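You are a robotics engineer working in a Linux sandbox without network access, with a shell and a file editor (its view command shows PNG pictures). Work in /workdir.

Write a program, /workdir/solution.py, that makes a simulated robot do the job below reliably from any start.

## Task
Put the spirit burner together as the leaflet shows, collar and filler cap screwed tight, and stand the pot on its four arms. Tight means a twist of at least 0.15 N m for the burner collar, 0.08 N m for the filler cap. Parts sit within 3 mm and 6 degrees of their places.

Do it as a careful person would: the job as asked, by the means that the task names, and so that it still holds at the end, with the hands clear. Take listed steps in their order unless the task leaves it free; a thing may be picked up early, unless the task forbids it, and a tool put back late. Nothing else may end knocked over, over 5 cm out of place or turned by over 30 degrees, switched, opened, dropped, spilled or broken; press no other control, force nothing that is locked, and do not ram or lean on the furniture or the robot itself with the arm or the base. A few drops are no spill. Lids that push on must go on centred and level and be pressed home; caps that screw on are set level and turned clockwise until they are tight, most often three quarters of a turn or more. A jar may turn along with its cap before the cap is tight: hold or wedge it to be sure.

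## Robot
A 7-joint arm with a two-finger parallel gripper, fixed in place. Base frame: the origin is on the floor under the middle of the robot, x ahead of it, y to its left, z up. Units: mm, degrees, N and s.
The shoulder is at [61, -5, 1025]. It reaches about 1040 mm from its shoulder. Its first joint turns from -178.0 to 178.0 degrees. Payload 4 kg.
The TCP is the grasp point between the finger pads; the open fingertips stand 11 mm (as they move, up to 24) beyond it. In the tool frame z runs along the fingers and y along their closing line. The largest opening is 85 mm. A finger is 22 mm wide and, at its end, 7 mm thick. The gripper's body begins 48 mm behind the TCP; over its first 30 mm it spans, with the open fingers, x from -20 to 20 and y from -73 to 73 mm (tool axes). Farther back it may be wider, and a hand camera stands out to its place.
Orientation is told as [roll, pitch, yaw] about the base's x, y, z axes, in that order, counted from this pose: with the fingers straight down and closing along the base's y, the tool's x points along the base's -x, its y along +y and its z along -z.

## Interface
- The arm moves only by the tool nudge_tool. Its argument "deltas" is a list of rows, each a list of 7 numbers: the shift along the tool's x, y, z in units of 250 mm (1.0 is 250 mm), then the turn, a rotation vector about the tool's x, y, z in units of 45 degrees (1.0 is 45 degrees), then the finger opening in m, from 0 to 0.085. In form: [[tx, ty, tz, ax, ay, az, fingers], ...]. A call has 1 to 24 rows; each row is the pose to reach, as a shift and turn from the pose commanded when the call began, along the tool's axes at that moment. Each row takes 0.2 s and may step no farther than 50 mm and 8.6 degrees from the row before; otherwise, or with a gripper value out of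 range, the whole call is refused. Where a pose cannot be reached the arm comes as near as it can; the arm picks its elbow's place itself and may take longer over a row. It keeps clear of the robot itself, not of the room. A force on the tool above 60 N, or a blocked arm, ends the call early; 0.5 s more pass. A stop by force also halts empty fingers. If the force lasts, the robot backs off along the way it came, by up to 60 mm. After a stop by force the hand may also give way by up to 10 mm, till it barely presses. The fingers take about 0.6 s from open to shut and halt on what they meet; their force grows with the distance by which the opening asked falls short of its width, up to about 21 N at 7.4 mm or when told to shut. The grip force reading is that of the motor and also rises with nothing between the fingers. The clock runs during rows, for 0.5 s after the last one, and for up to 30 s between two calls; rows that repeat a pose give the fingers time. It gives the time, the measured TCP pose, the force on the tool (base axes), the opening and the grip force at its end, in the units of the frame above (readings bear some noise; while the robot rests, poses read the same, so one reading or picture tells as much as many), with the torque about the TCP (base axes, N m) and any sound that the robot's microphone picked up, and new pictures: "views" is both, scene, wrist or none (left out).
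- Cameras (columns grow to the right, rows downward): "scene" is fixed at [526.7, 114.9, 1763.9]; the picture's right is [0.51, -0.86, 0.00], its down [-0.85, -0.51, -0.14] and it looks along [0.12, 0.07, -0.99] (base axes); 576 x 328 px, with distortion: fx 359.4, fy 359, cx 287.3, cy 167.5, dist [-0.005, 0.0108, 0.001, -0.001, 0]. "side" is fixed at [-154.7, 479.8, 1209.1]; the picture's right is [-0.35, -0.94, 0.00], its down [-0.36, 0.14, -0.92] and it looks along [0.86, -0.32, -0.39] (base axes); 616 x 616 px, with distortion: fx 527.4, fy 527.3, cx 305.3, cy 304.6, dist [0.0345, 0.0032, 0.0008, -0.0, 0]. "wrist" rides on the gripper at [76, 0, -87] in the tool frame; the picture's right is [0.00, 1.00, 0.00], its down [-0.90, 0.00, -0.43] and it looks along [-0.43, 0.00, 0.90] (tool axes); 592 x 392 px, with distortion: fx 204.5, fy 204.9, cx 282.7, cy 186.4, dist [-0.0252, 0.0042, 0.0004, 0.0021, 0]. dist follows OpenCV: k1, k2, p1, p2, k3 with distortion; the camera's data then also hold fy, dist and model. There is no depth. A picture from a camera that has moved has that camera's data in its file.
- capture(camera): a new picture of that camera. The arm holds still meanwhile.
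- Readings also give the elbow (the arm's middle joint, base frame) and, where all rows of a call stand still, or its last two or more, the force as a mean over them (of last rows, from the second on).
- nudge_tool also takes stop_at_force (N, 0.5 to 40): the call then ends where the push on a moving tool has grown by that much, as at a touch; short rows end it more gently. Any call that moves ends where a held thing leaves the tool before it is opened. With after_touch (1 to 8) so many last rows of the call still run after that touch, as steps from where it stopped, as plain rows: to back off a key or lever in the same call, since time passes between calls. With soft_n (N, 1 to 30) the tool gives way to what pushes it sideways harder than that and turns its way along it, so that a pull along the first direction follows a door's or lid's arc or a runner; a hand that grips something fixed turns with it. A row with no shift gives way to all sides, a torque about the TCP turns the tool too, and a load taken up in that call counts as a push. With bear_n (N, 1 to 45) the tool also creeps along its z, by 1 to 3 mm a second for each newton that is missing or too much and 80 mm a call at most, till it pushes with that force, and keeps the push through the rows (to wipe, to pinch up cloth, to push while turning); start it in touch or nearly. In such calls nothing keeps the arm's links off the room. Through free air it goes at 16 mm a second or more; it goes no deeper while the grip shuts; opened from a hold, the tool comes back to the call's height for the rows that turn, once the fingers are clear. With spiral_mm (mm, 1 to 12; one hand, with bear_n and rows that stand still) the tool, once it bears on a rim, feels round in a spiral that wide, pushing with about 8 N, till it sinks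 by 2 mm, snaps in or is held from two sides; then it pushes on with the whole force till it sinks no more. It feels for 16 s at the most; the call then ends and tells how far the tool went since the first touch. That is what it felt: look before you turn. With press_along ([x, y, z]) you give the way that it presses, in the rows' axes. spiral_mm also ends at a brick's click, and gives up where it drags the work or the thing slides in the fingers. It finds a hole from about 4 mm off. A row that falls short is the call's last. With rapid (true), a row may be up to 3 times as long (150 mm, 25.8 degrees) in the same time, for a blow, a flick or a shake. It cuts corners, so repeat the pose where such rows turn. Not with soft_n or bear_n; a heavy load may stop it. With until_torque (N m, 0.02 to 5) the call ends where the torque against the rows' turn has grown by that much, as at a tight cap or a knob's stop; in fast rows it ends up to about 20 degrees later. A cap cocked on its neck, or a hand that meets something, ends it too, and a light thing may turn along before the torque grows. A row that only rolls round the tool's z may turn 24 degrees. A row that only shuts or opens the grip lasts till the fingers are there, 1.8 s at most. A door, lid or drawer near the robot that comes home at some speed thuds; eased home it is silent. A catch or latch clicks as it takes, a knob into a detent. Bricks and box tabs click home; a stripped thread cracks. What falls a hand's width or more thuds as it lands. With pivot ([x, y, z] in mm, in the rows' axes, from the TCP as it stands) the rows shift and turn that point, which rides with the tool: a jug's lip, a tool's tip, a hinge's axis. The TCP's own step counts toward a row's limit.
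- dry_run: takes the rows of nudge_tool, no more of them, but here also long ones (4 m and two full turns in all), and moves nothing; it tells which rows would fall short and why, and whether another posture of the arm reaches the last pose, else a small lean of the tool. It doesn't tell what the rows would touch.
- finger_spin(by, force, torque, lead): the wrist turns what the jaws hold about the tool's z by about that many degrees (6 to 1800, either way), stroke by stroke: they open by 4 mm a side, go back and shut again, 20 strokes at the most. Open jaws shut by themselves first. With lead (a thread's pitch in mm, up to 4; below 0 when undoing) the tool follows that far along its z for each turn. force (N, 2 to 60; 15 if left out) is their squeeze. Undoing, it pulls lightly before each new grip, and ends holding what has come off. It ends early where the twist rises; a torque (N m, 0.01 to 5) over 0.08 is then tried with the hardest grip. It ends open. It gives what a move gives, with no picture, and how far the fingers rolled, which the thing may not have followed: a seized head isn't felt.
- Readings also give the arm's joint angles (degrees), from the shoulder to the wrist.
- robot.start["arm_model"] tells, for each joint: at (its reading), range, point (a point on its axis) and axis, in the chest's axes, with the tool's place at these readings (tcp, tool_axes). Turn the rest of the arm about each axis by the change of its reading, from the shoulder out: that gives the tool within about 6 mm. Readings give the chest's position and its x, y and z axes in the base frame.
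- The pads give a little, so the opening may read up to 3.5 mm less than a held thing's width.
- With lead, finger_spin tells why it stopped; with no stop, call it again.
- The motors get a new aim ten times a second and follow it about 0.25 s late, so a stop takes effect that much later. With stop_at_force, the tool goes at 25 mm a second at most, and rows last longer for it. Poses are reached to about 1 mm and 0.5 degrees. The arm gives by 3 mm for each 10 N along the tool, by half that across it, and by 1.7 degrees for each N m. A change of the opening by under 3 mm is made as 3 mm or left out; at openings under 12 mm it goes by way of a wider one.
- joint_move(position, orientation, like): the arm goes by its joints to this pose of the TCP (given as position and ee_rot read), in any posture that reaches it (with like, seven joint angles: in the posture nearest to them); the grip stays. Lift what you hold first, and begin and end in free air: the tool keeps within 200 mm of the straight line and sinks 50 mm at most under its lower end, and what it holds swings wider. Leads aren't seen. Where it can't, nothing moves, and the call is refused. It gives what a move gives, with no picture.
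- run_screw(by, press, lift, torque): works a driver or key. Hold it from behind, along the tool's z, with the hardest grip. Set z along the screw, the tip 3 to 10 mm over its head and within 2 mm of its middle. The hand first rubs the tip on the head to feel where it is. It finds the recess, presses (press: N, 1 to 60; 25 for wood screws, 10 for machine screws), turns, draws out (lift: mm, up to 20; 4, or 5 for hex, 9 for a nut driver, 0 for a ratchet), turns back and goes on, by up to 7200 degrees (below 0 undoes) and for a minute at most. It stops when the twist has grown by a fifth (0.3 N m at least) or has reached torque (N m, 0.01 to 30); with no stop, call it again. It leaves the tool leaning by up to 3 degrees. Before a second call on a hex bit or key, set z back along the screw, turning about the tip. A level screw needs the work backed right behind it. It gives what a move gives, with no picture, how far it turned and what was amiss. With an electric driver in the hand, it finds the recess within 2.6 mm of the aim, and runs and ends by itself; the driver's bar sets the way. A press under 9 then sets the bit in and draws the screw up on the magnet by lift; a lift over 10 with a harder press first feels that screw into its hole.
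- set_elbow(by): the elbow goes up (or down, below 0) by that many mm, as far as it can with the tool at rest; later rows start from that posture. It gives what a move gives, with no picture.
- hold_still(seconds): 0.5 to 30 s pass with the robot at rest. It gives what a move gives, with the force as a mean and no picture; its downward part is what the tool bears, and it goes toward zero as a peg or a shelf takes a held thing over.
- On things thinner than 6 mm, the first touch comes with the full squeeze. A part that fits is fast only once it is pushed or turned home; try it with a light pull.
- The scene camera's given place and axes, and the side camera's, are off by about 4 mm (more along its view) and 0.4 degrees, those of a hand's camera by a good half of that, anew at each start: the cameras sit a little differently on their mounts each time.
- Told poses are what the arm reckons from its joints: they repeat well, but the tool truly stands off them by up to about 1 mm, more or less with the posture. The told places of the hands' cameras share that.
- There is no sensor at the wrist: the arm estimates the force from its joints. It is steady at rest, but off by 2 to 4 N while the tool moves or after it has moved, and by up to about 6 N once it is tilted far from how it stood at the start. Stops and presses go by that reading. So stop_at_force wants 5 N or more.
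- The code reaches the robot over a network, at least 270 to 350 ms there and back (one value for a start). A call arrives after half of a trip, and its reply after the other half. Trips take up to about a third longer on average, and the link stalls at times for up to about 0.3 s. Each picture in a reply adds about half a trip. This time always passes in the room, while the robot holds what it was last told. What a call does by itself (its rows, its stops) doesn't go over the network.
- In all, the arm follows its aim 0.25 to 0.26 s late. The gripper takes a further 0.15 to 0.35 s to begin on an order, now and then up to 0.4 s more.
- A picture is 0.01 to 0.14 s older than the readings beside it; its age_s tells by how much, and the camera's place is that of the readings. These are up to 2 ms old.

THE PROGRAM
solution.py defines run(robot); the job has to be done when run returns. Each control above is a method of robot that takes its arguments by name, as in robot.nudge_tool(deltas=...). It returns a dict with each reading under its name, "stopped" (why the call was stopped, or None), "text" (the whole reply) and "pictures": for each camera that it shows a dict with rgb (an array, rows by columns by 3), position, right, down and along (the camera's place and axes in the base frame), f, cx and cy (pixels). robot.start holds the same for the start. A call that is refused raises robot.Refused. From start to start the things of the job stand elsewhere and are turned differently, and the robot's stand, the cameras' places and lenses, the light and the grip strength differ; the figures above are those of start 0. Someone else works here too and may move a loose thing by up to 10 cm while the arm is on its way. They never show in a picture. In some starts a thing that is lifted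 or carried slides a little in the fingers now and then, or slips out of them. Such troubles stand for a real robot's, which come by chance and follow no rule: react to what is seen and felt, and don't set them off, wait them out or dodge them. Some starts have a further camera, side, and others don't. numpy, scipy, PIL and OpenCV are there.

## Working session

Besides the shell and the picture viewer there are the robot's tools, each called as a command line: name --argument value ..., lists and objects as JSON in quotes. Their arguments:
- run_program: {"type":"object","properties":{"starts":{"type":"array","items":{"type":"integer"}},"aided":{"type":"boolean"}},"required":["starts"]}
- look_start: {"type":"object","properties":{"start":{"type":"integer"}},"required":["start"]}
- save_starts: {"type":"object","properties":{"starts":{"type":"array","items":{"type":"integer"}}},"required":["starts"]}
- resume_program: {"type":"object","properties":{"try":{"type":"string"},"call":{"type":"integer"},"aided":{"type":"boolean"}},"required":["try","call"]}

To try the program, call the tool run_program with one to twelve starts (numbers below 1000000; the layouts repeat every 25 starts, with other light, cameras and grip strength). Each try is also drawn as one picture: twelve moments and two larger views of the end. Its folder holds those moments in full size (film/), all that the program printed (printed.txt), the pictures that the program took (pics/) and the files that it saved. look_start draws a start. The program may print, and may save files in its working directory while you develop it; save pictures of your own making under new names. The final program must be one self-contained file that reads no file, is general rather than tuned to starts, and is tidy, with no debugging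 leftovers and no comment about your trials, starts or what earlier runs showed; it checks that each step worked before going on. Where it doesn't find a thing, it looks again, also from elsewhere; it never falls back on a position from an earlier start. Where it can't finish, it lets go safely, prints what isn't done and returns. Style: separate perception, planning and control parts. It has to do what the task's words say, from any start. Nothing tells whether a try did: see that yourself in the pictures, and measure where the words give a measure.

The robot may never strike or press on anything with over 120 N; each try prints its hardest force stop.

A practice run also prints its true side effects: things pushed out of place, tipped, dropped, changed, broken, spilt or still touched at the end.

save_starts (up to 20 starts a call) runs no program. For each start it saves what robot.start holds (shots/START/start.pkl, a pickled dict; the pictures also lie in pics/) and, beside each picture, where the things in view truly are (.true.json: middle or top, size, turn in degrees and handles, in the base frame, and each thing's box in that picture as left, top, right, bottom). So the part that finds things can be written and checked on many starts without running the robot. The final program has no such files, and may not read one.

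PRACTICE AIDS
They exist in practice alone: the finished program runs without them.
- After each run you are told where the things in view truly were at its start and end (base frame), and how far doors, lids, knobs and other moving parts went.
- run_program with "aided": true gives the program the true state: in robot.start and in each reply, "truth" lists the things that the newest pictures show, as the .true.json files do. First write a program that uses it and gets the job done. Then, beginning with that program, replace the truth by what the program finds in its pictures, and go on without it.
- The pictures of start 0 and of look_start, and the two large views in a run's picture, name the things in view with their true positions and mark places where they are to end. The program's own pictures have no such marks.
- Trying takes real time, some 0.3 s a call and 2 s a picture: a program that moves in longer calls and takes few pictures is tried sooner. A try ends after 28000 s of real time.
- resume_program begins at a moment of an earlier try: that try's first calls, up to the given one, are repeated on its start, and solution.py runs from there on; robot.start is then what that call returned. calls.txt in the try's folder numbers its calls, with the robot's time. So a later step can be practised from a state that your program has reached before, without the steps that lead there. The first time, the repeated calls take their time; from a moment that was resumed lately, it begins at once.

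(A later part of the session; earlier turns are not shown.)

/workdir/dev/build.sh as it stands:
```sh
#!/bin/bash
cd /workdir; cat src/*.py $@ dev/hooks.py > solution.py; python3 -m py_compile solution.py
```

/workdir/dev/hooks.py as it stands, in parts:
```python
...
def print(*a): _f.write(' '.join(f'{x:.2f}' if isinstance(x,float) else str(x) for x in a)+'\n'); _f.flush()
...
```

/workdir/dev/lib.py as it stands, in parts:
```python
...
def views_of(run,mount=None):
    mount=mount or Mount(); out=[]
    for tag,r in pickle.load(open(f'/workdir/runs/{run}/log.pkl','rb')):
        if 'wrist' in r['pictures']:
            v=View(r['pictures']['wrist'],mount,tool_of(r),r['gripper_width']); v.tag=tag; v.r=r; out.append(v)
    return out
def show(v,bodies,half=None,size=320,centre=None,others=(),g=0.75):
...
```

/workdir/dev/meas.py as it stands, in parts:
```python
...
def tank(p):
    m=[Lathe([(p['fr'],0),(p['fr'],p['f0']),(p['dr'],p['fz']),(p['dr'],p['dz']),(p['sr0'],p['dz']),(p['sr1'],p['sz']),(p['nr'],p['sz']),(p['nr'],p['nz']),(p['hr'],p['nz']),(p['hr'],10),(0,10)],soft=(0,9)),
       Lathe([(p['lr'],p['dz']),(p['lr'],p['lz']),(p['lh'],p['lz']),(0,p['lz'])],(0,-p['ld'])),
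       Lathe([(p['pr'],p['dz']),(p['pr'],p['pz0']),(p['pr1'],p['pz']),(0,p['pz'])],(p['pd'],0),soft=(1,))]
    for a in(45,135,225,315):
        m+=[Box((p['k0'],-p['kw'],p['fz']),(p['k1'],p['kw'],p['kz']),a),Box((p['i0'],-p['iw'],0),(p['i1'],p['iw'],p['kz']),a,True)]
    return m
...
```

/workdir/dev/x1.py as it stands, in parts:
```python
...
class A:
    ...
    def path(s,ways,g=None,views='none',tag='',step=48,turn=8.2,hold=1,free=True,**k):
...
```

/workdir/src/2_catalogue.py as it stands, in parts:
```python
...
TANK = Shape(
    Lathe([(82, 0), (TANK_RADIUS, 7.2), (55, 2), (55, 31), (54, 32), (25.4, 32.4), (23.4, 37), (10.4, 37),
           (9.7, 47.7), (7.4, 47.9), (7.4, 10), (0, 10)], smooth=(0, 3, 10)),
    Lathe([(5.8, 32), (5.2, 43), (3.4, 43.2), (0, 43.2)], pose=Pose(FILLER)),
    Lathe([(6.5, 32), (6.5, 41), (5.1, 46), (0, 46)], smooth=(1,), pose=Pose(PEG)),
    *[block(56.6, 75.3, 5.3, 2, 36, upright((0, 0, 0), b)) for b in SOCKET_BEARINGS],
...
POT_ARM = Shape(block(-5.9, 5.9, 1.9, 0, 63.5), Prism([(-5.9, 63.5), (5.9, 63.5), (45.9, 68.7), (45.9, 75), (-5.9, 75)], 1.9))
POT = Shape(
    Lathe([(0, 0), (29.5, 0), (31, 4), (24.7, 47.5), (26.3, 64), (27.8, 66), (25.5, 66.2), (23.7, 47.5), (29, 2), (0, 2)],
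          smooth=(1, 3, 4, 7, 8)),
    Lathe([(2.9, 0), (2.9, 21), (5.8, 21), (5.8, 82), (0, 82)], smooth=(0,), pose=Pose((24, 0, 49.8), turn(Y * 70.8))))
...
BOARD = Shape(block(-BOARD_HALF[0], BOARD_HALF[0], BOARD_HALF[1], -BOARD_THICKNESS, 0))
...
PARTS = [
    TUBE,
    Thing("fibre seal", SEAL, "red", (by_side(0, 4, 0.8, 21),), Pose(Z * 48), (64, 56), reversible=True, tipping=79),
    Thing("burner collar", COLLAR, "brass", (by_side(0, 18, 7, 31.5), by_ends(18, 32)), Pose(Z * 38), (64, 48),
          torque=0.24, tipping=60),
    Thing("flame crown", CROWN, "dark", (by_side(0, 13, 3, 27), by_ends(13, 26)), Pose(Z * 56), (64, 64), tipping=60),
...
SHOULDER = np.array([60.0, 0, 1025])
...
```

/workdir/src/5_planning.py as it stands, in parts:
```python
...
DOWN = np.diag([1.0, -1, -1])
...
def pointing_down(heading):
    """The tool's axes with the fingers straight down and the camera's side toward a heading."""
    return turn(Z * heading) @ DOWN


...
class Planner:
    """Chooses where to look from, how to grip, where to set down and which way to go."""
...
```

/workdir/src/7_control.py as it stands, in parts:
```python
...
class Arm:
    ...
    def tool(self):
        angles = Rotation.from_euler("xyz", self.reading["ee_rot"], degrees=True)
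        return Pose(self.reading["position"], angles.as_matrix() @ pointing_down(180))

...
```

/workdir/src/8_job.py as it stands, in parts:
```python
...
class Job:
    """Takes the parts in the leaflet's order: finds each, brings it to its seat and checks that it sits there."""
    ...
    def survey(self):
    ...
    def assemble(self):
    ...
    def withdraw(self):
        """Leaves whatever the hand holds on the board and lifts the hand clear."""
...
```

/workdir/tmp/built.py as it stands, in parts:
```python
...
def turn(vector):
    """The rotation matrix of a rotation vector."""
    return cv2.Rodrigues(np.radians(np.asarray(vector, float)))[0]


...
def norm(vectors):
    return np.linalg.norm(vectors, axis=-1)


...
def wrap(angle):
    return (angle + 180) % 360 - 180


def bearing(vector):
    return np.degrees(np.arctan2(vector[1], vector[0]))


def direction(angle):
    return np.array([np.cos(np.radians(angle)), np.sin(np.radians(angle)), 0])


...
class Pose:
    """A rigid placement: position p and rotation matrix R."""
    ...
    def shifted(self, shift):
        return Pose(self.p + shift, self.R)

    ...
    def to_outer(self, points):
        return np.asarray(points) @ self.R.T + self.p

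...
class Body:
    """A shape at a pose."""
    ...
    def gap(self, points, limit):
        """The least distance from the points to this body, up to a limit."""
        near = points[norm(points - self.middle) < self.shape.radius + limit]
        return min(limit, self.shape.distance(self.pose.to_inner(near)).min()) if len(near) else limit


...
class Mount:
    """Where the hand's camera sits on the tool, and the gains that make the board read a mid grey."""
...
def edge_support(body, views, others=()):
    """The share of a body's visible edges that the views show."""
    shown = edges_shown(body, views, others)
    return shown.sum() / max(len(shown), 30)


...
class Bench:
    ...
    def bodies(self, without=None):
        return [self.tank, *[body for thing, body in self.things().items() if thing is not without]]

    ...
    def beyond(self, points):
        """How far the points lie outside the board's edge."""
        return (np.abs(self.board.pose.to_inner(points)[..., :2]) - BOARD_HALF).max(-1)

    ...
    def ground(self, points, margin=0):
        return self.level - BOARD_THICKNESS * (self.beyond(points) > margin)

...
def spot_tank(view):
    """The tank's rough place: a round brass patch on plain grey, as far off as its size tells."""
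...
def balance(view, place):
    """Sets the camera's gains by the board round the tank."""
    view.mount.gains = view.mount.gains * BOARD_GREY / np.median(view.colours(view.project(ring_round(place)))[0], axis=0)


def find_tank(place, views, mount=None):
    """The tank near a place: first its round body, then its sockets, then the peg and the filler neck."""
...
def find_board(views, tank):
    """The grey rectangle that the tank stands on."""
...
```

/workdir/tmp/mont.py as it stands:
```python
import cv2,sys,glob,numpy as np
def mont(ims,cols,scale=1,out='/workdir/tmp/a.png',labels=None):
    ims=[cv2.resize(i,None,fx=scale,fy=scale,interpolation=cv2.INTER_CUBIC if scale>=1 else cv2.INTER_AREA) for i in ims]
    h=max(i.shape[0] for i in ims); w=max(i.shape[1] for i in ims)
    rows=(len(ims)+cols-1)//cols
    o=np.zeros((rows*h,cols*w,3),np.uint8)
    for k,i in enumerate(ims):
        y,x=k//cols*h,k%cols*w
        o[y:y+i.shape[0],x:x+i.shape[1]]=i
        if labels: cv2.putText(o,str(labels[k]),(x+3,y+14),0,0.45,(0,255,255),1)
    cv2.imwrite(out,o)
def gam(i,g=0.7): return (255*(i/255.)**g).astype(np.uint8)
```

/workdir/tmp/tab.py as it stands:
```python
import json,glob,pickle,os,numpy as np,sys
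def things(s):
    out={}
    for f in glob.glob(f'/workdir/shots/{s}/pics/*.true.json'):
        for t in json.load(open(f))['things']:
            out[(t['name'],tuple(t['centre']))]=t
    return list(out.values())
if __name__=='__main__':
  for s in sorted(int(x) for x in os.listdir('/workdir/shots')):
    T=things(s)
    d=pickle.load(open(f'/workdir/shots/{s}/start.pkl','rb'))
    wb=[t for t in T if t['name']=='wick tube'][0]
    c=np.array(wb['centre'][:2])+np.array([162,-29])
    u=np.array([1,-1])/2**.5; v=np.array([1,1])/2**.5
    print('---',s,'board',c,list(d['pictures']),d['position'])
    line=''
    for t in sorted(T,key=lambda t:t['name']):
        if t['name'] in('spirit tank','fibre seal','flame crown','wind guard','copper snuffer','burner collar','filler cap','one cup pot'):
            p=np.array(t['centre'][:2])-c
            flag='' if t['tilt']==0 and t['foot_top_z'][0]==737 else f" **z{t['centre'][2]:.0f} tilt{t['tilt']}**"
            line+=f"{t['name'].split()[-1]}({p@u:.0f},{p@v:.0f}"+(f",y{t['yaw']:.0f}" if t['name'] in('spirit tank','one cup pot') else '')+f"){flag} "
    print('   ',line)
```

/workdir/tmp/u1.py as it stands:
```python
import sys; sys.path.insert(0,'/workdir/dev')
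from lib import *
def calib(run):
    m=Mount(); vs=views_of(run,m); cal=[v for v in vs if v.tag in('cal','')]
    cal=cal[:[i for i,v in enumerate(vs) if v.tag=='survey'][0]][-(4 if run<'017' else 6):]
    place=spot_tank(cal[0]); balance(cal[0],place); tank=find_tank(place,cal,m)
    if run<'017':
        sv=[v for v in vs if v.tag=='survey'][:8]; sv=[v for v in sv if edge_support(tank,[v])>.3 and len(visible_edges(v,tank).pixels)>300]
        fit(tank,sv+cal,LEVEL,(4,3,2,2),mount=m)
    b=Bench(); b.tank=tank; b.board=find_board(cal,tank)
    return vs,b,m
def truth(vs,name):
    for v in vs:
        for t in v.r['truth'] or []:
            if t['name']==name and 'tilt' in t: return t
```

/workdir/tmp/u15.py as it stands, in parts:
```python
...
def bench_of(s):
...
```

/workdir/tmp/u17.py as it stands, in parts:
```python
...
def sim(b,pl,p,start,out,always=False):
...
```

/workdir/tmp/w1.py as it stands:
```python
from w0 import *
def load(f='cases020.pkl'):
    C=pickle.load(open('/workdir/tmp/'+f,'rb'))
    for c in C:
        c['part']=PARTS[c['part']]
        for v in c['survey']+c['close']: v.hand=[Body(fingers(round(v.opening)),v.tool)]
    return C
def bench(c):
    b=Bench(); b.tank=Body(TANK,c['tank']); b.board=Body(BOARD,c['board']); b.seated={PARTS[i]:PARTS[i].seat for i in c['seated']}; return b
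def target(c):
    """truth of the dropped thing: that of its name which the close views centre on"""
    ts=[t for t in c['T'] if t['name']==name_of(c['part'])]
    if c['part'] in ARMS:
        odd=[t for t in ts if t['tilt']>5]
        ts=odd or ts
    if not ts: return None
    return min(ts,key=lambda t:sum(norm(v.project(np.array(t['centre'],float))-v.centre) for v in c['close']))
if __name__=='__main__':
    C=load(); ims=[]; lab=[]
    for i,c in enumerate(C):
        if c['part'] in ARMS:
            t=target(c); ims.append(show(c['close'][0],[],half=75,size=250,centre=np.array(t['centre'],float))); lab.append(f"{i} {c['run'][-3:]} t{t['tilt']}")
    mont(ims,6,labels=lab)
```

```bash
cd /workdir; ls runs | tail -4; cut -c1-330 runs/023_start208/log.txt; cut -c1-330 runs/024_start205/log.txt; grep -n "contorted\|def unwind" src/*.py
```

```text
022_start210
022_start211
023_start208
024_start205
  #0 0s start 0  [492.8, -37.3, 1073.4] [0.0, 0.0, 0.0] F [0.0, 0.0, 0.0] [0.0, 0.0, 0.0] w 85.30 0.10 [127, -42, 87, 83, 43, 97, 146]  pic0
contorted True [  -4.93   45.      0.     80.      0.     50.   -175.07]
  #1 1s nudge 2  [492.8, -37.5, 1077.1] [0.0, 0.0, 0.0] F [0.0, 0.1, -0.5] [0.09, 0.14, -0.07] w 85.30 0.00 [127, -42, 87, 82, 43, 98, 146]  
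  #2 9s joint 0 {'position': [508.33806290980937, -38.63911678959309, 1077.0], 'orientation': [0, 0, 175.07424944195282], 'like': [-4.925750558047197, 45.0, 0.0, 80.0, 0.0, 50.0, 0.0]} [508.5, -38.9, 1076.9] [-0.1, 0.1, 175.2] F [-2.4, 0.0, 2.5] [-0.09, -0.2, 0.04] w 85.30 0.10 [-5, 19, 0, 78, 0, 83, 0]  
contorted False [-5.03 45.    0.   80.    0.   50.    0.16]
real 10
  #0 507s start 0  [467.1, 301.4, 809.8] [0.0, 0.1, -91.9] F [0.7, 0.9, 1.3] [-0.19, 0.08, -0.03] w 85.00 0.00 [3, 94, -111, 91, -86, -111, 175]  pic0 out of reach, approached as far as the arm can: row 1 (row 1: joint 7 at its end (1 is at the shoulder); short by 36.0 mm and 1.0 degrees)
contorted True [36.47 45.    0.   80.    0.   50.   51.59]
  #1 509s nudge 16  [464.7, 301.3, 925.1] [0.0, 0.1, -92.3] F [-0.5, -0.8, -0.8] [0.16, -0.15, -0.14] w 85.00 0.10 [6, 83, -117, 84, -95, -118, 175]   out of reach, approached as far as the arm can: row 7 (row 7: joint 6, 7 at its end (1 is at the shoulder); short by 9.0 mm and 0.0 degrees)
  #2 522s joint 0 {'position': [421.66682469449665, 267.763156381531, 1077.0], 'orientation': [0, 0, -143.48528367595156], 'like': [36.514716324048436, 45.0, 0.0, 80.0, 0.0, 50.0, 0.0]} [421.4, 267.9, 1077.3] [-0.1, -0.2, -143.4] F [0.8, 0.9, -0.8] [-0.11, 0.07, -0.04] w 85.00 0.00 [35, 19, -2, 77, 0, 84, 0]  
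contorted False [36.48 45.    0.   80.    0.   50.    0.05]
real 906
src/7_control.py:38:    def contorted(self):
src/7_control.py:80:    def unwind(self, level, heading):
src/8_job.py:31:            if may_unwind and arm.contorted:
src/8_job.py:54:        if arm.contorted:
```

```bash
cd /workdir; ls dev; grep -l "seated" dev/e*.py; cat tmp/w12.py; sed -n 1,40p tmp/u17.py; grep -E '^tank|tank moved' runs/022_start211/log.txt | head -2; grep -E '#(25[5-9]|26[0-9]) ' runs/022_start211/log.txt | cut -c1-90
```

```text
build.sh
e1.py
e10.py
e2.py
e3.py
e4.py
e5.py
e6.py
e7.py
e8.py
e9.py
ed.py
ev.sh
fit0.py
hooks.py
l.sh
lg.sh
lg2.sh
lib.py
m2.py
m3.py
m4.py
m5.py
m6.py
meas.py
s.sh
x0.py
x1.py
dev/e9.py
from w1 import *
import warnings,collections; warnings.simplefilter('ignore')
C=load(); S={**pickle.load(open('stock0.pkl','rb')),**pickle.load(open('stock1.pkl','rb'))}; T=PARTS+list(HOLDERS)
for i in sorted(S):
    c=C[i]; b=bench(c); q,L,st=S[i]; b.loose={T[k]:Body(T[k].shape,v) for k,v in L.items()}; b.stowed={T[k] for k in st}
    body=b.loose[T[q]]
    if T[q] in ARMS:
        for k in list(b.stowed):
            if k in ARMS: b.stowed.discard(k); b.seated[k]=k.seat; del b.loose[k]
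    pl=Planner(b); p=T[q]; start=c['close'][-1].tool; t0=time.time()
    g=pl.grip(start,p,body,1)
    s=f"{i} {p.name} tilt {body.pose.tilt:.0f} normal {angle_between(body.pose.R[:,1],Z):.0f} "
    if g is None: print(s,'NO GRIP'); continue
    tool=body.pose@g.held.inverse()
    s+=f"{g.goal} w{g.width} lean {180-tool.tilt:.0f} pitch {180-g.held.tilt:.0f}"
    if g.goal=='board':
        del b.loose[p]; r=pl.resting(tool,g)
        s+=' NO REST' if r is None else f" -> tilt {(r@g.held).tilt:.0f} normal {angle_between((r@g.held).R[:,1],Z):.0f} bar {(r@g.held).R[2,0]:.1f} hover {Body(p.shape,r@g.held).corners[:,2].min()-b.level:.0f}"
    print(s,round(time.time()-t0))
from u15 import *
def sim(b,pl,p,start,out,always=False):
    for k in range(5):
        g=pl.grip(start,p,b.loose[p],k+1)
        if g is None: out.append(p.name[-5:]+' NONE'); break
        pick=b.loose[p].pose@g.held.inverse(); del b.loose[p]; b.stowed.discard(p)
        desc=f"{p.name[-5:]} w{g.width:.0f} p{180-g.held.tilt:.0f}"+(f" c{bearing(g.held.R[1])%180:.0f} z{g.held.p[2]:.0f}" if p.name=="pot" else "")
        if g.goal=='board':
            tool=pl.resting(pick,g)
            if tool is None: out.append(desc+' NOREST'); break
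            b.loose[p]=Body(p.shape,tool@g.held); start=tool; out.append(desc+f' board t{b.loose[p].pose.tilt:.0f}'); continue
        c,be=pl.docking(pick,g,[b.seat(p)] if g.goal=='seat' else b.free_slots(p)); tool=be.host.pose@be.seat@g.held.inverse(); start=tool
        if g.goal=='slot': b.loose[p]=Body(p.shape,be.host.pose@be.seat); b.stowed.add(p); out.append(desc+f' slot c{c:.1f}'); continue
        L=max(norm(to_wrist(pick.shifted(Z*LIFT))),norm(to_wrist(tool.shifted(Z*(p.rims[0]+HOVER-p.seat.p[2])))))
        if always or k or L>724 or g.held.tilt<170 or (c>1.5 and not p.torque) or (p in ARMS and g.width>5): out.append(desc+f" L{L:.0f} c{c:.1f}")
        break
    b.loose.pop(p,None)
    return start
if __name__=='__main__':
  for s in map(int,sys.argv[1:]):
    b=bench_of(s); pl=Planner(b); start=Pose((550,200,900),pointing_down(20)); out=[]; t0=time.time(); pl.allot_arms(); out.append(f"{time.time()-t0:.1f}s")
    for p in PARTS:
        if p in b.loose: start=sim(b,pl,p,start,out)
        b.seated[p]=p.seat
    print(s,'|'.join(out),f'{time.time()-t0:.0f}s',flush=True)
tank [540.62 343.12 736.75] -44.97 0.78 [ 77.79   2.48 -90.79]
   tank moved [0.18 0.02 0.  ] 0.04 0.76
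  #255 930s nudge 7  [696.0, 310.1, 982.5] [-0.5, 7.6, -178.7] F [0.6, -1.7, 0.6] [0.41, -
  #256 931s nudge 2  [695.9, 310.1, 982.2] [-0.5, 7.6, -178.7] F [0.54, -1.68, 0.57] [0.45
  #257 933s nudge 3  [630.2, 316.9, 971.8] [0.0, 0.0, -179.8] F [0.8, -1.4, 0.8] [0.51, -0
  #258 936s nudge 9  [458.3, 261.7, 971.2] [-0.1, -0.1, 119.8] F [1.1, -1.5, -0.2] [0.28, 
  #259 940s nudge 12  [565.5, 129.1, 949.5] [0.0, -0.1, -159.8] F [1.5, -1.3, 0.6] [0.32, 
  #260 942s nudge 4  [470.1, 224.3, 949.3] [0.1, 0.0, -159.8] F [0.5, -2.6, 0.5] [0.47, -0
  #261 944s nudge 4  [375.9, 317.9, 949.9] [0.1, 0.0, -159.8] F [1.1, -2.5, -0.4] [0.59, -
  #262 946s nudge 4  [281.9, 412.3, 949.4] [0.1, -0.1, -159.8] F [0.9, -1.7, -0.5] [0.4, 0
  #263 949s nudge 6  [448.5, 532.8, 950.0] [0.1, -0.1, -135.1] F [-0.4, -2.0, -1.3] [0.31,
  #264 951s nudge 4  [542.3, 438.7, 950.3] [0.0, 0.1, -134.8] F [0.9, -2.2, -1.3] [0.46, -
  #265 953s nudge 4  [636.7, 343.9, 949.8] [0.0, 0.1, -134.8] F [0.1, -1.2, 0.4] [0.27, -0
  #266 954s nudge 4  [731.0, 250.1, 949.0] [2.4, 5.3, -135.1] F [0.9, -1.9, 0.5] [0.32, 0.
  #267 974s nudge 7  [666.7, 262.2, 865.9] [0.1, 0.2, -90.0] F [2.8, -1.3, 1.9] [0.16, 0.3
  #268 978s nudge 16  [722.4, 166.3, 866.1] [-0.3, -0.1, 150.1] F [1.3, -1.2, -0.4] [0.25,
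  #269 980s nudge 6  [735.7, 277.2, 850.5] [-5.2, 14.0, 179.3] F [1.3, -0.4, -0.3] [0.2, 0
```

```bash
cd /workdir/tmp; cat u15.py | head -30; cat > w23.py <<'E'
from u17 import *
import warnings; warnings.simplefilter('ignore')
rs=np.random.RandomState(int(sys.argv[1])); pot=PARTS[-1]
for n in range(int(sys.argv[2])):
    s=rs.choice([0,1,2,3,5,6,8,11]); b=bench_of(s); home=b.loose[pot].pose.p.copy()
    for p in PARTS[:-1]: b.loose.pop(p,None); b.stowed.discard(p); b.seated[p]=p.seat
    while True:
        c=home+(b.tank.pose.p-home)*rs.rand()*0.7+direction(rs.rand()*360)*rs.rand()*130
        yaw=rs.rand()*360; side=rs.choice([-1,1])
        R=turn(Z*yaw)@turn(X*93*side)@turn(Z*-side*14)
        body=Body(POT,Pose(c-R@POT.heart,R)); pts=body.pose.to_outer(POT.skin)
        cup=body.pose.to_outer(POT.solids[0].corners)
        body.pose=body.pose.shifted(Z*(b.ground(cup)-cup[:,2]).max()); pts=body.pose.to_outer(POT.skin)
        if min(o.gap(pts,5) for o in b.bodies(pot))>1 and b.beyond(c)<50: break
    b.loose[pot]=body; pl=Planner(b); out=[]; t0=time.time()
    info=f"L{s} r{norm((c-SHOULDER)[:2]):.0f} mouth{wrap(bearing(body.pose.axis)-bearing(c-SHOULDER)):.0f} edge{b.beyond(c):.0f} tank{norm((c-b.tank.pose.p)[:2]):.0f}"
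    sim(b,pl,pot,Pose((550,200,900),pointing_down(20)),out,True)
    print(info,'|'.join(o.replace('pot ','') for o in out),f'{time.time()-t0:.0f}s',flush=True)
E
(timeout 500 python3 w23.py 0 16 > o0.txt 2>&1 & timeout 500 python3 w23.py 1 16 > o1.txt 2>&1; wait); cat o0.txt o1.txt
```

```text
import sys; sys.path.insert(0,'/workdir/dev')
from lib import *
from tab import things
def bench_of(s):
    T=things(s); g=lambda n:[t for t in T if t['name']==n]
    b=Bench(); t=g('spirit tank')[0]; b.tank=Body(TANK,upright((*t['centre'][:2],737),t['yaw']))
    w=g('wick tube')[0]['centre']; b.board=Body(BOARD,upright((w[0]+163,w[1]-28,737),-45))
    rack,blk=HOLDERS; b.loose[blk]=Body(WICK_BLOCK,upright((*w[:2],737),-45)); b.loose[TUBE]=Body(WICK,Pose((*w[:2],742)))
    b.loose[rack]=Body(RACK,upright((w[0]+223,w[1]-216,737),-45))
    slots=sorted([b.loose[rack].pose@sl[0] for sl in HOLDERS[rack][1]],key=lambda p:norm(p.p-SHOULDER))
    for a,p in zip(ARMS,slots): b.loose[a]=Body(POT_ARM,p@Pose(R=turn(Y*1.0))); b.stowed.add(a)
    for p in PARTS:
        ts=g({'pot':'one cup pot'}.get(p.name,p.name))
        if ts and p is not TUBE:
            t=ts[0]
            if t['tilt']<3: b.loose[p]=Body(p.shape,upright((*t['centre'][:2],t['foot_top_z'][0]),t['yaw'])@Pose(-p.shape.middle*(1,1,0)))
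    return b
if __name__=='__main__':
  for s in map(int,sys.argv[1:]):
    b=bench_of(s); pl=Planner(b); start=Pose((550,200,900),pointing_down(20)); out=[]; t0=time.time()
    for p in PARTS:
        if p in b.loose:
            g=pl.grip(start,p,b.loose[p])
            if g is None: out.append(p.name[-5:]+' NONE')
            elif g.goal!="seat": out.append(p.name[-5:]+' '+g.goal)
            else:
                pick=b.loose[p].pose@g.held.inverse(); c,be=pl.docking(pick,g,[b.seat(p)]); tool=b.tank.pose@be.seat@g.held.inverse(); start=tool
                L=max(norm(to_wrist(pick.shifted(Z*LIFT))),norm(to_wrist(tool.shifted(Z*(p.rims[0]+HOVER-p.seat.p[2])))))
                if L>724 or g.held.tilt<170 or c>1.5: out.append(f"{p.name[-5:]} p{180-g.held.tilt:.0f} L{L:.0f} c{c:.1f}")
            del b.loose[p]; b.stowed.discard(p)
L5 r721 mouth-153 edge-39 tank237 w61 p60 c15 z18 board t17|w55 p22 c30 z50 board t0|w55 p8 c120 z53 L707 c0.1 10s
L6 r695 mouth-5 edge-68 tank133 w61 p90 c15 z8 board t92|w61 p45 c15 z22 board t2|w55 p2 c45 z54 L624 c0.7 10s
L8 r775 mouth169 edge2 tank247 w55 p45 c15 z57 board t2|w55 p8 c135 z53 L712 c0.2 6s
L0 r773 mouth-26 edge-79 tank130 w61 p105 c15 z3 board t93|w61 p52 c15 z21 board t10|w55 p10 c150 z53 board t0|w55 p2 c75 z54 L707 c0.3 16s
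L11 r645 mouth-36 edge-109 tank161 w61 p90 c15 z8 board t92|w61 p45 c15 z22 board t5|w55 p8 c30 z53 board t0|w55 p0 c60 z54 L682 c0.6 14s
L0 r828 mouth-77 edge1 tank152 w55 p90 c45 z12 board t93|w61 p45 c45 z22 board t3|w55 p10 c60 z53 L722 c0.6 9s
L3 r710 mouth-24 edge-63 tank194 w61 p97 c165 z6 board t93|w61 p52 c165 z21 board t13|w55 p10 c150 z53 board t0|w55 p0 c150 z54 L650 c0.1 14s
L2 r729 mouth113 edge3 tank206 w55 p97 c135 z3 board t95|w61 p45 c135 z22 board t2|w55 p2 c75 z54 L712 c0.1 8s
L8 r715 mouth101 edge-55 tank223 w61 p45 c165 z22 board t7|w55 p10 c150 z53 board t0|w55 p0 c90 z54 L679 c0.3 15s
L3 r691 mouth21 edge7 tank269 w61 p97 c135 z6 board t93|w61 p45 c135 z22 board t5|w55 p0 c135 z54 board t0|w55 p0 c135 z54 L650 c0.1 13s
L3 r782 mouth-19 edge15 tank226 w61 p128 c15 z-4 board t98|w61 p52 c15 z21 board t13|w55 p10 c30 z53 board t0|w55 p0 c75 z54 L650 c0.4 16s
L11 r723 mouth50 edge-15 tank154 w61 p112 c15 z1 board t98|w61 p60 c15 z20 board t12|w55 p22 c30 z50 board t0|w55 p10 c75 z53 L712 c0.5 15s
L6 r706 mouth-46 edge-42 tank128 w61 p90 c15 z8 board t92|w61 p45 c15 z22 board t2|w55 p2 c45 z54 L624 c0.7 10s
L3 r714 mouth-136 edge-33 tank144 w61 p52 c15 z21 board t12|w55 p10 c30 z53 board t0|w55 p0 c30 z54 L650 c0.3 12s
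L5 r675 mouth138 edge-65 tank140 w61 p68 c165 z16 board t92|w61 p45 c165 z22 board t5|w55 p10 c60 z53 L704 c0.2 11s
L3 r696 mouth115 edge-12 tank249 w61 p45 c15 z22 board t5|w55 p0 c30 z54 L654 c0.3 7s
L6 r702 mouth104 edge-85 tank186 w61 p45 c15 z22 board t10|w55 p10 c30 z53 board t0|w55 p0 c30 z54 L617 c0.3 11s
L8 r661 mouth-171 edge-25 tank246 w61 p52 c0 z21 board t12|w55 p12 c30 z52 board t0|w55 p0 c90 z54 L685 c0.3 14s
L1 r675 mouth125 edge-32 tank189 w61 p60 c15 z18 board t17|w55 p10 c30 z53 board t0|w55 p0 c150 z54 L625 c0.6 13s
L11 r697 mouth-112 edge-41 tank132 w61 p45 c15 z22 board t5|w55 p8 c120 z53 L709 c0.2 6s
L8 r686 mouth-101 edge-47 tank114 w55 p52 c15 z51 board t12|w55 p20 c30 z51 board t0|w55 p6 c75 z53 L708 c0.3 13s
L11 r733 mouth157 edge-26 tank198 w61 p60 c15 z18 board t17|w55 p22 c30 z50 board t0|w55 p0 c30 z54 L686 c0.2 11s
L2 r656 mouth-95 edge-86 tank193 w61 p60 c15 z18 board t17|w55 p20 c30 z51 board t0|w55 p2 c30 z54 L710 c0.2 12s
L1 r622 mouth17 edge-89 tank159 w61 p90 c15 z8 board t92|w61 p37 c15 z24 board t5|w55 p8 c30 z53 L683 c0.3 9s
L2 r661 mouth8 edge-95 tank188 w61 p90 c15 z8 board t92|w61 p45 c15 z22 board t10|w55 p18 c30 z51 board t0|w55 p0 c60 z54 L715 c0.5 15s
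L1 r616 mouth-37 edge-89 tank144 w61 p90 c165 z8 board t92|w61 p37 c165 z24 board t5|w55 p10 c150 z53 L658 c0.1 10s
L1 r625 mouth148 edge-68 tank129 w61 p68 c165 z17 board t18|w55 p20 c150 z51 board t0|w55 p0 c150 z54 L625 c0.3 18s
L6 r711 mouth-78 edge-57 tank148 w61 p52 c0 z21 board t5|w55 p22 c150 z50 L710 c0.1 7s
L8 r651 mouth-34 edge-107 tank151 w61 p90 c165 z8 board t92|w61 p45 c165 z22 board t5|w55 p10 c150 z53 board t0|w55 p0 c90 z54 L679 c0.1 13s
L5 r692 mouth53 edge-82 tank191 w61 p90 c15 z8 board t92|w61 p45 c15 z22 board t0|w55 p8 c60 z53 L712 c0.5 10s
L5 r842 mouth-178 edge26 tank333 w55 p37 c15 z62 board t0|w55 p8 c105 z53 L707 c0.2 6s
L2 r716 mouth179 edge-24 tank201 w61 p45 c165 z22 board t2|w55 p2 c75 z54 L708 c0.2 7s
```

```bash
cd /workdir; cat tmp/w0.py | head -30; cat > dev/state.py <<'E'
"""usage: state.py RUN_startN 'done indices' -> dev/e11.py, a harness that resumes the job in that state"""
import sys; sys.path.insert(0,'/workdir/dev')
from lib import *
run=sys.argv[1]; done=eval(sys.argv[2]); m=Mount(); V=views_of(run,m)
k=next(i for i,v in enumerate(V) if v.tag=='survey'); views=V[k-6:k]
place=spot_tank(views[0]); balance(views[0],place); tank=find_tank(place,views,m); board=find_board(views,tank)
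print(tank.pose.p,tank.pose.yaw,m.pose.p)
P=lambda p:f"Pose({p.p.tolist()},np.array({p.R.tolist()}))"
open('/workdir/dev/e11.py','w').write(f'''

def run(robot):
    job=Job(robot); b=job.bench
    job.arm.mount.pose={P(m.pose)}; job.arm.mount.gains=np.array({m.gains.tolist()})
    b.tank=Body(TANK,{P(tank.pose)}); b.board=Body(BOARD,{P(board.pose)})
    for i in {list(done)}: b.seated[PARTS[i]]=PARTS[i].seat; job.done.add(PARTS[i])
    try: job.survey(); job.assemble(); print('DONE')
    except (Stuck,Mishap) as e: print('Stopped',e)
    job.withdraw()
''')
E
python3 dev/state.py 022_start211 'range(11)' && dev/build.sh dev/e11.py
```

```text
from u1 import *
import os,itertools
# cases: (run, part name, survey views, close views, truth of the part, bench)
def name_of(p): return 'pot arm' if p in ARMS else {'pot':'one cup pot'}.get(p.name,p.name)
def cases(run):
    vs,b0,m=calib(run); out=[]
    groups=[(k,list(g)) for k,g in itertools.groupby(vs,lambda v:v.tag)]
    for i,(k,g) in enumerate(groups):
        if k.startswith('lies '):
            sv=groups[i-1][1][-8:]; close=g[:3]; part=[p for p in PARTS if p.name==k[5:]][0]
            T=[]
            for v in (sv+close)[::-1]:
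                for t in v.r['truth'] or []:
                    if 'tilt' in t and all(t['name']!=u['name'] or norm(np.array(t['centre'])-u['centre'])>6 for u in T): T.append(t)
            b=Bench(); b.board=b0.board; tk=[t for _,gg in groups[:i+1] for v in gg for t in v.r['truth'] or [] if t['name']=='spirit tank'][-1]
            b.tank=Body(TANK,upright(at_height(tk['centre'],b0.tank.pose.p[2]),tk['yaw'])); b.tank=track_tank(b.tank.pose,nearest_views(sv,b.tank.middle),[])
            for p in PARTS:
                seat=Body(p.shape,b.tank.pose@p.seat)
                if (p is not part or p in ARMS) and any(t['name']==name_of(p) and norm(seat.middle-t['centre'])<5 for t in T): b.seated[p]=p.seat
            out.append(dict(run=run,part=part,survey=sv,close=close,T=T,bench=b))
    return out
if __name__=='__main__':
    C=[]
    for d in sorted(glob.glob('/workdir/runs/020_*')): C+=cases(os.path.basename(d))
    for c in C:
        c['part']=PARTS.index(c['part']); c['bench'].seated=[PARTS.index(p) for p in c['bench'].seated]
        c['tank']=c['bench'].tank.pose; c['board']=c['bench'].board.pose; c['seated']=c.pop('bench').seated
        for v in c['survey']+c['close']:
            v.__dict__.pop('raw',None); v.hand=None; v.r=None
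    pickle.dump(C,open('cases020.pkl','wb')); print(len(C))
[540.62 343.12 736.75] -44.973967305272396 [ 77.79   2.48 -90.79]
```

resume_program --try "022_start211" --call 258 --aided true

```text
start 211: the program ran to its end; ended at 1106 s after 50 calls; force stops 0; side effects: none; picture: runs/025_start211/film.png
truly, at the start (base frame, mm): spirit tank middle [541.0, 343.0, 761.0], turned -45.0 degrees; wick tube middle [361.0, 354.0, 767.0], turned -45.0 degrees; fibre seal middle [345.0, 296.0, 739.0], turned -77.0 degrees; flame crown middle [409.0, 395.0, 743.0], turned -118.0 degrees; wind guard middle [450.0, 548.0, 756.0], turned 19.0 degrees; copper snuffer middle [496.0, 466.0, 757.0], turned -125.0 degrees; pot arm middle [558.0, 193.0, 779.0], turned -135.0 degrees; pot arm middle [585.0, 166.0, 779.0], turned -135.0 degrees; pot arm middle [612.0, 139.0, 779.0], turned -135.0 degrees; pot arm middle [639.0, 113.0, 779.0], turned -135.0 degrees; one cup pot middle [692.0, 278.0, 778.0], turned -122.0 degrees; burner collar middle [277.0, 479.0, 740.0], turned -105.0 degrees; filler cap middle [651.0, 433.0, 735.0], turned 100.0 degrees; arm rack middle [583.0, 138.0, 749.0], turned -45.0 degrees; dry tag middle [798.0, -76.0, 767.0], turned 45.0 degrees; clean tag middle [826.0, -105.0, 767.0], turned 45.0 degrees
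truly, at the end (base frame, mm): spirit tank middle [541.0, 343.0, 761.0], turned -45.0 degrees; wick tube middle [541.0, 343.0, 776.0], turned -61.0 degrees; fibre seal middle [541.0, 343.0, 787.0], turned -84.0 degrees; flame crown middle [541.0, 343.0, 799.0], turned -132.0 degrees; wind guard middle [541.0, 343.0, 788.0], turned -1.0 degrees; copper snuffer middle [571.0, 313.0, 789.0], turned -132.0 degrees; pot arm middle [541.0, 298.0, 788.0], turned -90.0 degrees; pot arm middle [496.0, 343.0, 788.0], turned 180.0 degrees; pot arm middle [541.0, 388.0, 788.0], turned 90.0 degrees; pot arm middle [586.0, 343.0, 788.0], turned 0.0 degrees; one cup pot middle [566.0, 317.0, 866.0], turned -45.0 degrees; burner collar middle [541.0, 343.0, 784.0], turned -110.0 degrees; filler cap middle [510.0, 313.0, 779.0], turned 89.0 degrees; grey work board middle [523.0, 325.0, 731.0], turned -45.0 degrees; wick block middle [360.0, 353.0, 747.0], turned -45.0 degrees; burner leaflet middle [695.0, 598.0, 858.0], turned -49.0 degrees
```

```bash
cd /workdir; sed -E "s/\[(-?[0-9]+, ){6}-?[0-9]+\]//; s/\] \[[^[]*\] w/] w/; s/nudge //; s/, / /g" runs/025_start211/log.txt | grep -v 'w 8[45].* pic' | cut -c1-150
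```

```text
   tank moved [-0.05 -0.05  0.  ] -0.23 0.77
   stock:  MISSING []
===== pot
   FOUND pot err [-1.1 -0.4  0.1] tilt 94/93 0.63 0.60
   grip board [-19.83   0.    11.73] 82.50 61 75
  #12 986s 6  [773.2 292.1 822.8] [-19.8 3.4 142.1] F [0.7 -1.8 -0.4] w 74.70 0.10   pic12
   still [ 0.03 -0.12  0.  ] 0.56
  #13 989s 13 {'stop_at_force': 8} [787.2 306.0 766.9] [-19.7 3.4 142.3] F [-0.4 -0.3 1.7] w 74.70 0.00   
  #14 991s 3  [787.4 306.1 767.5] [-19.8 3.5 142.3] F [-0.3 -0.25 1.66] w 57.90 21.10   
  #15 993s 5  [786.8 305.9 797.3] [-19.8 3.4 142.3] F [2.0 -0.2 0.2] w 57.90 21.10   
  #16 1000s 24  [493.9 467.2 885.8] [-5.2 5.2 147.9] F [0.9 0.0 0.5] w 57.90 20.50   
  #17 1004s 13  [386.6 526.3 803.9] [0.0 5.2 150.1] F [0.4 -1.5 0.2] w 57.90 20.60   pic13
   hand truth err [-1.  -0.4  0.2] tilt 92/93
  #18 1006s 8 {'stop_at_force': 8} [386.8 526.8 785.4] [0.0 5.2 150.1] F [1.0 -1.0 -0.8] w 57.90 20.30   
  #19 1009s 7 {'stop_at_force': 7} [386.1 526.8 780.5] [0.0 5.2 150.1] F [0.7 -1.8 2.9] w 57.90 20.60   
  #20 1011s 3  [386.3 526.9 779.8] [-0.1 5.2 150.1] F [0.94 -1.39 1.41] w 68.40 0.00   
  #21 1013s 8  [381.2 529.0 840.3] [-0.1 5.2 150.1] F [2.3 -0.1 1.8] w 68.40 0.00   
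===== pot
   FOUND pot err [ 0.7 -1.5  1.9] tilt 94/93 0.66 0.60
   grip board [14.14  0.   22.48] 135.00 61 75
  #25 1030s 10  [444.3 483.0 827.2] [-9.3 48.4 -43.9] F [0.3 -2.6 3.0] w 75.30 0.10   pic17
   still [-0.27  0.34  0.  ] 0.65
  #26 1034s 18 {'stop_at_force': 8} [389.6 516.9 771.7] [-9.4 48.3 -43.9] F [2.5 -3.4 1.3] w 75.30 0.00   
  #27 1036s 3  [389.7 516.9 772.1] [-9.3 48.3 -43.8] F [2.42 -3.38 1.48] w 58.50 20.70   
  #28 1038s 5  [389.8 516.5 801.9] [-9.3 48.4 -43.8] F [2.8 -2.6 -1.2] w 58.50 20.90   
  #29 1044s 24  [434.1 547.4 887.1] [-18.0 -35.3 179.2] F [1.4 -3.0 -0.3] w 58.50 20.90   
  #30 1047s 10  [438.1 550.7 790.8] [0.3 -37.7 149.6] F [1.8 -1.7 0.8] w 58.50 20.90   pic18
   hand truth err [1.3 0.4 1.4] tilt 7/7
  #31 1050s 8 {'stop_at_force': 8} [439.5 551.3 771.9] [0.0 -37.3 149.8] F [2.4 -2.8 0.7] w 58.50 20.40   
  #32 1052s 7 {'stop_at_force': 7} [439.2 551.5 767.0] [0.0 -37.4 149.9] F [2.4 -3.0 3.1] w 58.50 21.00   
  #33 1054s 3  [439.5 551.5 766.6] [0.0 -37.4 150.4] F [2.86 -2.26 2.57] w 68.40 0.00   
  #34 1057s 10  [484.8 525.5 834.3] [-2.7 -37.2 151.7] F [2.5 -3.2 0.7] w 68.40 0.00   
===== pot
   FOUND pot err [-0.3  0.9 -0.1] tilt 0/0 0.40 0.74
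   grip seat [ 0.    0.   53.57] 180.00 55 69
  #38 1073s 5  [439.3 552.0 843.9] [-0.3 0.0 -89.7] F [-0.6 -1.0 0.0] w 69.30 0.10   pic22
   still [-0.06 -0.01  0.  ] 0.73
  #39 1077s 12 {'stop_at_force': 8} [439.9 551.9 790.1] [-0.2 0.1 -89.7] F [1.9 -0.1 2.1] w 69.30 0.00   
  #40 1079s 3  [439.6 552.0 789.9] [0.1 0.0 -89.7] F [2.0 0.08 1.47] w 55.20 20.80   
  #41 1081s 5  [439.6 552.1 820.3] [0.1 0.0 -89.7] F [0.4 -0.7 -2.1] w 55.20 20.10   
  #42 1087s 24  [540.4 343.2 899.7] [0.0 0.2 150.1] F [2.0 -1.0 1.6] w 55.20 20.70   
  #43 1088s 1  [541.3 343.2 899.7] [0.0 0.2 150.1] F [2.4 -0.7 0.0] w 55.20 21.10   pic23
   hand truth err [-1.  -0.4 -0.4] tilt 0/0
   tank moved [-0.13 -0.6   0.  ] -0.31 0.77
  #44 1090s 4 {'stop_at_force': 7} [539.6 342.4 891.3] [-0.1 0.2 149.6] F [3.5 -1.2 -0.1] w 55.20 20.90   
  #45 1094s 12 {'stop_at_force': 7} [540.4 343.1 877.4] [-0.1 0.2 149.6] F [3.1 0.6 3.5] w 55.20 20.80   
   down [-0.29  0.48 -0.7 ]
  #46 1096s 3  [540.7 342.7 876.5] [0.1 0.0 149.7] F [2.74 -0.12 1.76] w 65.10 0.10   
  #47 1098s 7  [540.8 342.7 930.7] [0.1 0.0 149.7] F [2.6 -2.2 0.6] w 65.10 0.00   
   tank moved [-0.05  0.86  0.  ] 0.26 0.77
   SITS [ 1.39 -0.44  0.13] 0.10 0.78 True
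DONE
  #50 1106s 7  [525.7 377.5 1070.4] [0.1 -0.2 -180.0] F [0.7 -0.9 0.9] w 85.20 0.10   
real 4080
```

```bash
cd /workdir; n=$(grep -n "===== pot arm 3" runs/022_start206/log.txt | head -1 | cut -d: -f1); tail -n +$n runs/022_start206/log.txt | sed -E "s/\[(-?[0-9]+, ){6}-?[0-9]+\]//; s/\] \[[^[]*\] w/] w/; s/nudge //; s/, / /g" | grep -v 'w 8[45].* pic' | cut -c1-190 | head -48
```

```text
===== pot arm 3
   FOUND pot arm 3 err [ 0.5 -0.5 -0.3] tilt 3/3 1.00 0.83
   grip seat [ 0.  0. 77.] 180.00 4 18
  #257 932s 13  [643.5 13.8 851.3] [-0.3 -3.1 -135.7] F [-0.4 -0.4 -1.5] w 17.50 0.10   pic113
   still [-0.17 -0.31  0.  ] 0.93
  #258 935s 8 {'stop_at_force': 8} [642.6 12.1 819.3] [-0.3 -3.2 -135.8] F [0.2 -1.4 -0.9] w 17.50 0.10   
  #259 937s 3  [642.7 12.2 819.7] [0.2 -3.0 -135.8] F [0.23 -1.8 -1.1] w 4.00 22.90   
  #260 939s 5  [642.8 12.6 849.4] [0.0 -3.4 -135.8] F [1.0 -1.7 -2.1] w 4.00 23.10   pic114
   holder 0.84 0.88
  #261 944s 22  [546.6 200.2 863.1] [0.2 0.1 -179.8] F [1.4 -1.2 -2.5] w 4.00 23.70   pic115
   hand truth err [ 1.8 -0.9  6.6] tilt 0/2 !!!
   tank moved [ 0.19 -0.27 -0.  ] -0.07 0.85
  #262 946s 4 {'stop_at_force': 7} [545.8 200.7 855.2] [0.2 0.2 179.7] F [1.0 -1.6 -1.7] w 4.00 23.50   
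  #263 948s 21 {'stop_at_force': 7} [546.0 201.1 855.2] [0.2 0.1 179.7] F [1.1 -1.8 -1.6] w 4.00 22.80  STOP stopped in row 4: the force on the tool changed by as much as was asked; the comm
   down [-0.19  0.52 27.  ]
  #264 965s 3 {'bear_n': 10 'spiral_mm': 4 'press_along': [-0.0017453283658983318 -0.0034906460986589335 0.9999923845803571]} [547.3 197.3 852.3] [-0.4 0.7 179.7] F [1.82 -2.15 6.41] w 4.00 
   SPIRAL [ 3.43 -0.1  24.11]
  #265 967s 4  [544.1 195.9 857.6] [0.0 -0.1 179.8] F [0.2 -0.8 -1.1] w 4.00 23.30   
  #266 968s 2  [545.8 200.4 862.8] [0.0 -0.2 179.8] F [0.5 -1.4 0.1] w 4.00 23.30   pic116
   hand truth err [ 6.8 -0.7  6.2] tilt 0/13 !!!
   tank moved [-0.28  0.36  0.  ] 0.02 0.84
  #267 970s 4 {'stop_at_force': 7} [546.0 200.9 854.8] [0.0 -0.2 179.8] F [1.4 -1.1 -0.4] w 4.00 24.00   
  #268 972s 21 {'stop_at_force': 7} [546.1 200.8 852.4] [0.0 -0.2 179.8] F [1.2 -0.5 -0.2] w 4.00 22.90  STOP stopped in row 6: the force on the tool changed by as much as was asked; the com
   down [ 0.06  0.24 24.2 ]
  #269 978s 3 {'bear_n': 10 'spiral_mm': 4 'press_along': [0.0034906514152237317 1.2648390158308278e-17 0.9999939076577905]} [540.1 198.4 829.6] [0.3 0.0 179.8] F [0.41 -1.18 4.15] w 4.00 23
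   SPIRAL [-2.01 -5.79  1.4 ]
  #270 980s 3  [540.1 198.6 829.6] [0.3 -0.1 179.8] F [1.34 -0.44 -1.6] w 14.00 0.10   
  #271 982s 5  [540.4 199.1 861.9] [0.2 0.0 179.8] F [0.5 -0.2 -2.0] w 14.00 0.10   
   tank moved [ 0.1  -0.12  0.  ] -0.03 0.77
   SITS [ 0.57  0.7  -1.92] 2.75 0.20 False
pot arm 3: it does not sit in its place
===== pot arm 3
   FOUND pot arm 3 err [1.3 0.5 1.8] tilt 35/35 0.41 0.74
   grip seat [-8.77  0.   76.39] 172.00 4 18
  #277 1010s 19  [558.6 197.4 835.4] [-0.9 -26.9 -179.1] F [1.3 -0.5 -1.3] w 18.50 0.00   pic122
   still [ 0.98 -0.78 -0.  ] 0.69
  #278 1012s 8 {'stop_at_force': 8} [544.1 198.0 805.7] [-0.9 -26.8 -179.0] F [1.0 -1.3 -2.2] w 18.50 0.10   
  #279 1014s 3  [544.1 198.1 805.5] [-0.9 -26.9 -179.0] F [1.01 -1.25 -2.15] w 4.00 23.70   
  #280 1016s 5  [543.9 198.1 835.9] [-0.9 -26.8 -179.0] F [1.1 -1.0 -4.1] w 4.00 22.70   
  #281 1019s 12  [543.7 200.5 863.1] [0.0 8.1 179.9] F [0.9 -0.6 -1.1] w 4.00 23.60   pic123
   hand truth err [ 0.4 -0.5  1.6] tilt 0/0
   tank moved [-0.09 -0.12  0.  ] -0.03 0.86
  #282 1021s 4 {'stop_at_force': 7} [543.7 200.7 855.0] [0.0 8.0 179.9] F [-0.4 -0.6 0.0] w 4.00 23.00   
  #283 1026s 21 {'stop_at_force': 7} [544.4 201.0 829.8] [0.0 8.1 179.9] F [-2.3 0.0 5.8] w 4.00 23.00   
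   down [-0.03  0.68  1.58]
  #284 1028s 3  [544.4 201.0 829.9] [0.0 8.1 179.9] F [-0.11 0.81 -1.37] w 14.00 0.00   
  #285 1030s 5  [539.4 200.3 858.8] [0.0 8.1 179.9] F [0.3 -1.2 -1.8] w 14.00 0.10   
   tank moved [ 0.07  0.16 -0.  ] 0.02 0.78
```

```bash
cd /workdir/tmp; sed -n '/^def calib/,/^def \|^if/p' u1.py | head -20; cat > w24.py <<'E'
from u1 import *
vs,b,m=calib('022_start206'); ims=[]
for v in vs:
    if v.r['n'] in (260,261,266):
        held=Pose((0,0,77),DOWN@turn(Z*0))
        best=None
        for R in (DOWN,DOWN@turn(Z*180)):
            h=Pose((0,0,77),R); sc=[round(edge_support(Body(POT_ARM,(v.tool@h).shifted(-Z*d)),[v]),2) for d in range(0,13)]
            print(v.r['n'],sc)
            ims.append(show(v,[Body(POT_ARM,v.tool@h)],half=70,size=420))
mont(ims,4)
E
python3 w24.py
```

```text
def calib(run):
    m=Mount(); vs=views_of(run,m); cal=[v for v in vs if v.tag in('cal','')]
    cal=cal[:[i for i,v in enumerate(vs) if v.tag=='survey'][0]][-(4 if run<'017' else 6):]
    place=spot_tank(cal[0]); balance(cal[0],place); tank=find_tank(place,cal,m)
    if run<'017':
        sv=[v for v in vs if v.tag=='survey'][:8]; sv=[v for v in sv if edge_support(tank,[v])>.3 and len(visible_edges(v,tank).pixels)>300]
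        fit(tank,sv+cal,LEVEL,(4,3,2,2),mount=m)
    b=Bench(); b.tank=tank; b.board=find_board(cal,tank)
    return vs,b,m
def truth(vs,name):
260 [np.float64(0.74), np.float64(0.71), np.float64(0.7), np.float64(0.69), np.float64(0.68), np.float64(0.68), np.float64(0.66), np.float64(0.67), np.float64(0.66), np.float64(0.62), np.float64(0.6), np.float64(0.6), np.float64(0.58)]
260 [np.float64(0.5), np.float64(0.49), np.float64(0.5), np.float64(0.5), np.float64(0.51), np.float64(0.51), np.float64(0.51), np.float64(0.52), np.float64(0.52), np.float64(0.53), np.float64(0.54), np.float64(0.54), np.float64(0.54)]
261 [np.float64(0.68), np.float64(0.7), np.float64(0.68), np.float64(0.7), np.float64(0.7), np.float64(0.71), np.float64(0.74), np.float64(0.77), np.float64(0.75), np.float64(0.73), np.float64(0.73), np.float64(0.73), np.float64(0.72)]
261 [np.float64(0.57), np.float64(0.55), np.float64(0.57), np.float64(0.57), np.float64(0.59), np.float64(0.57), np.float64(0.62), np.float64(0.62), np.float64(0.63), np.float64(0.63), np.float64(0.64), np.float64(0.63), np.float64(0.64)]
266 [np.float64(0.73), np.float64(0.73), np.float64(0.72), np.float64(0.76), np.float64(0.73), np.float64(0.79), np.float64(0.76), np.float64(0.77), np.float64(0.79), np.float64(0.79), np.float64(0.79), np.float64(0.78), np.float64(0.77)]
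266 [np.float64(0.59), np.float64(0.59), np.float64(0.61), np.float64(0.61), np.float64(0.63), np.float64(0.62), np.float64(0.64), np.float64(0.64), np.float64(0.64), np.float64(0.66), np.float64(0.66), np.float64(0.66), np.float64(0.65)]
```

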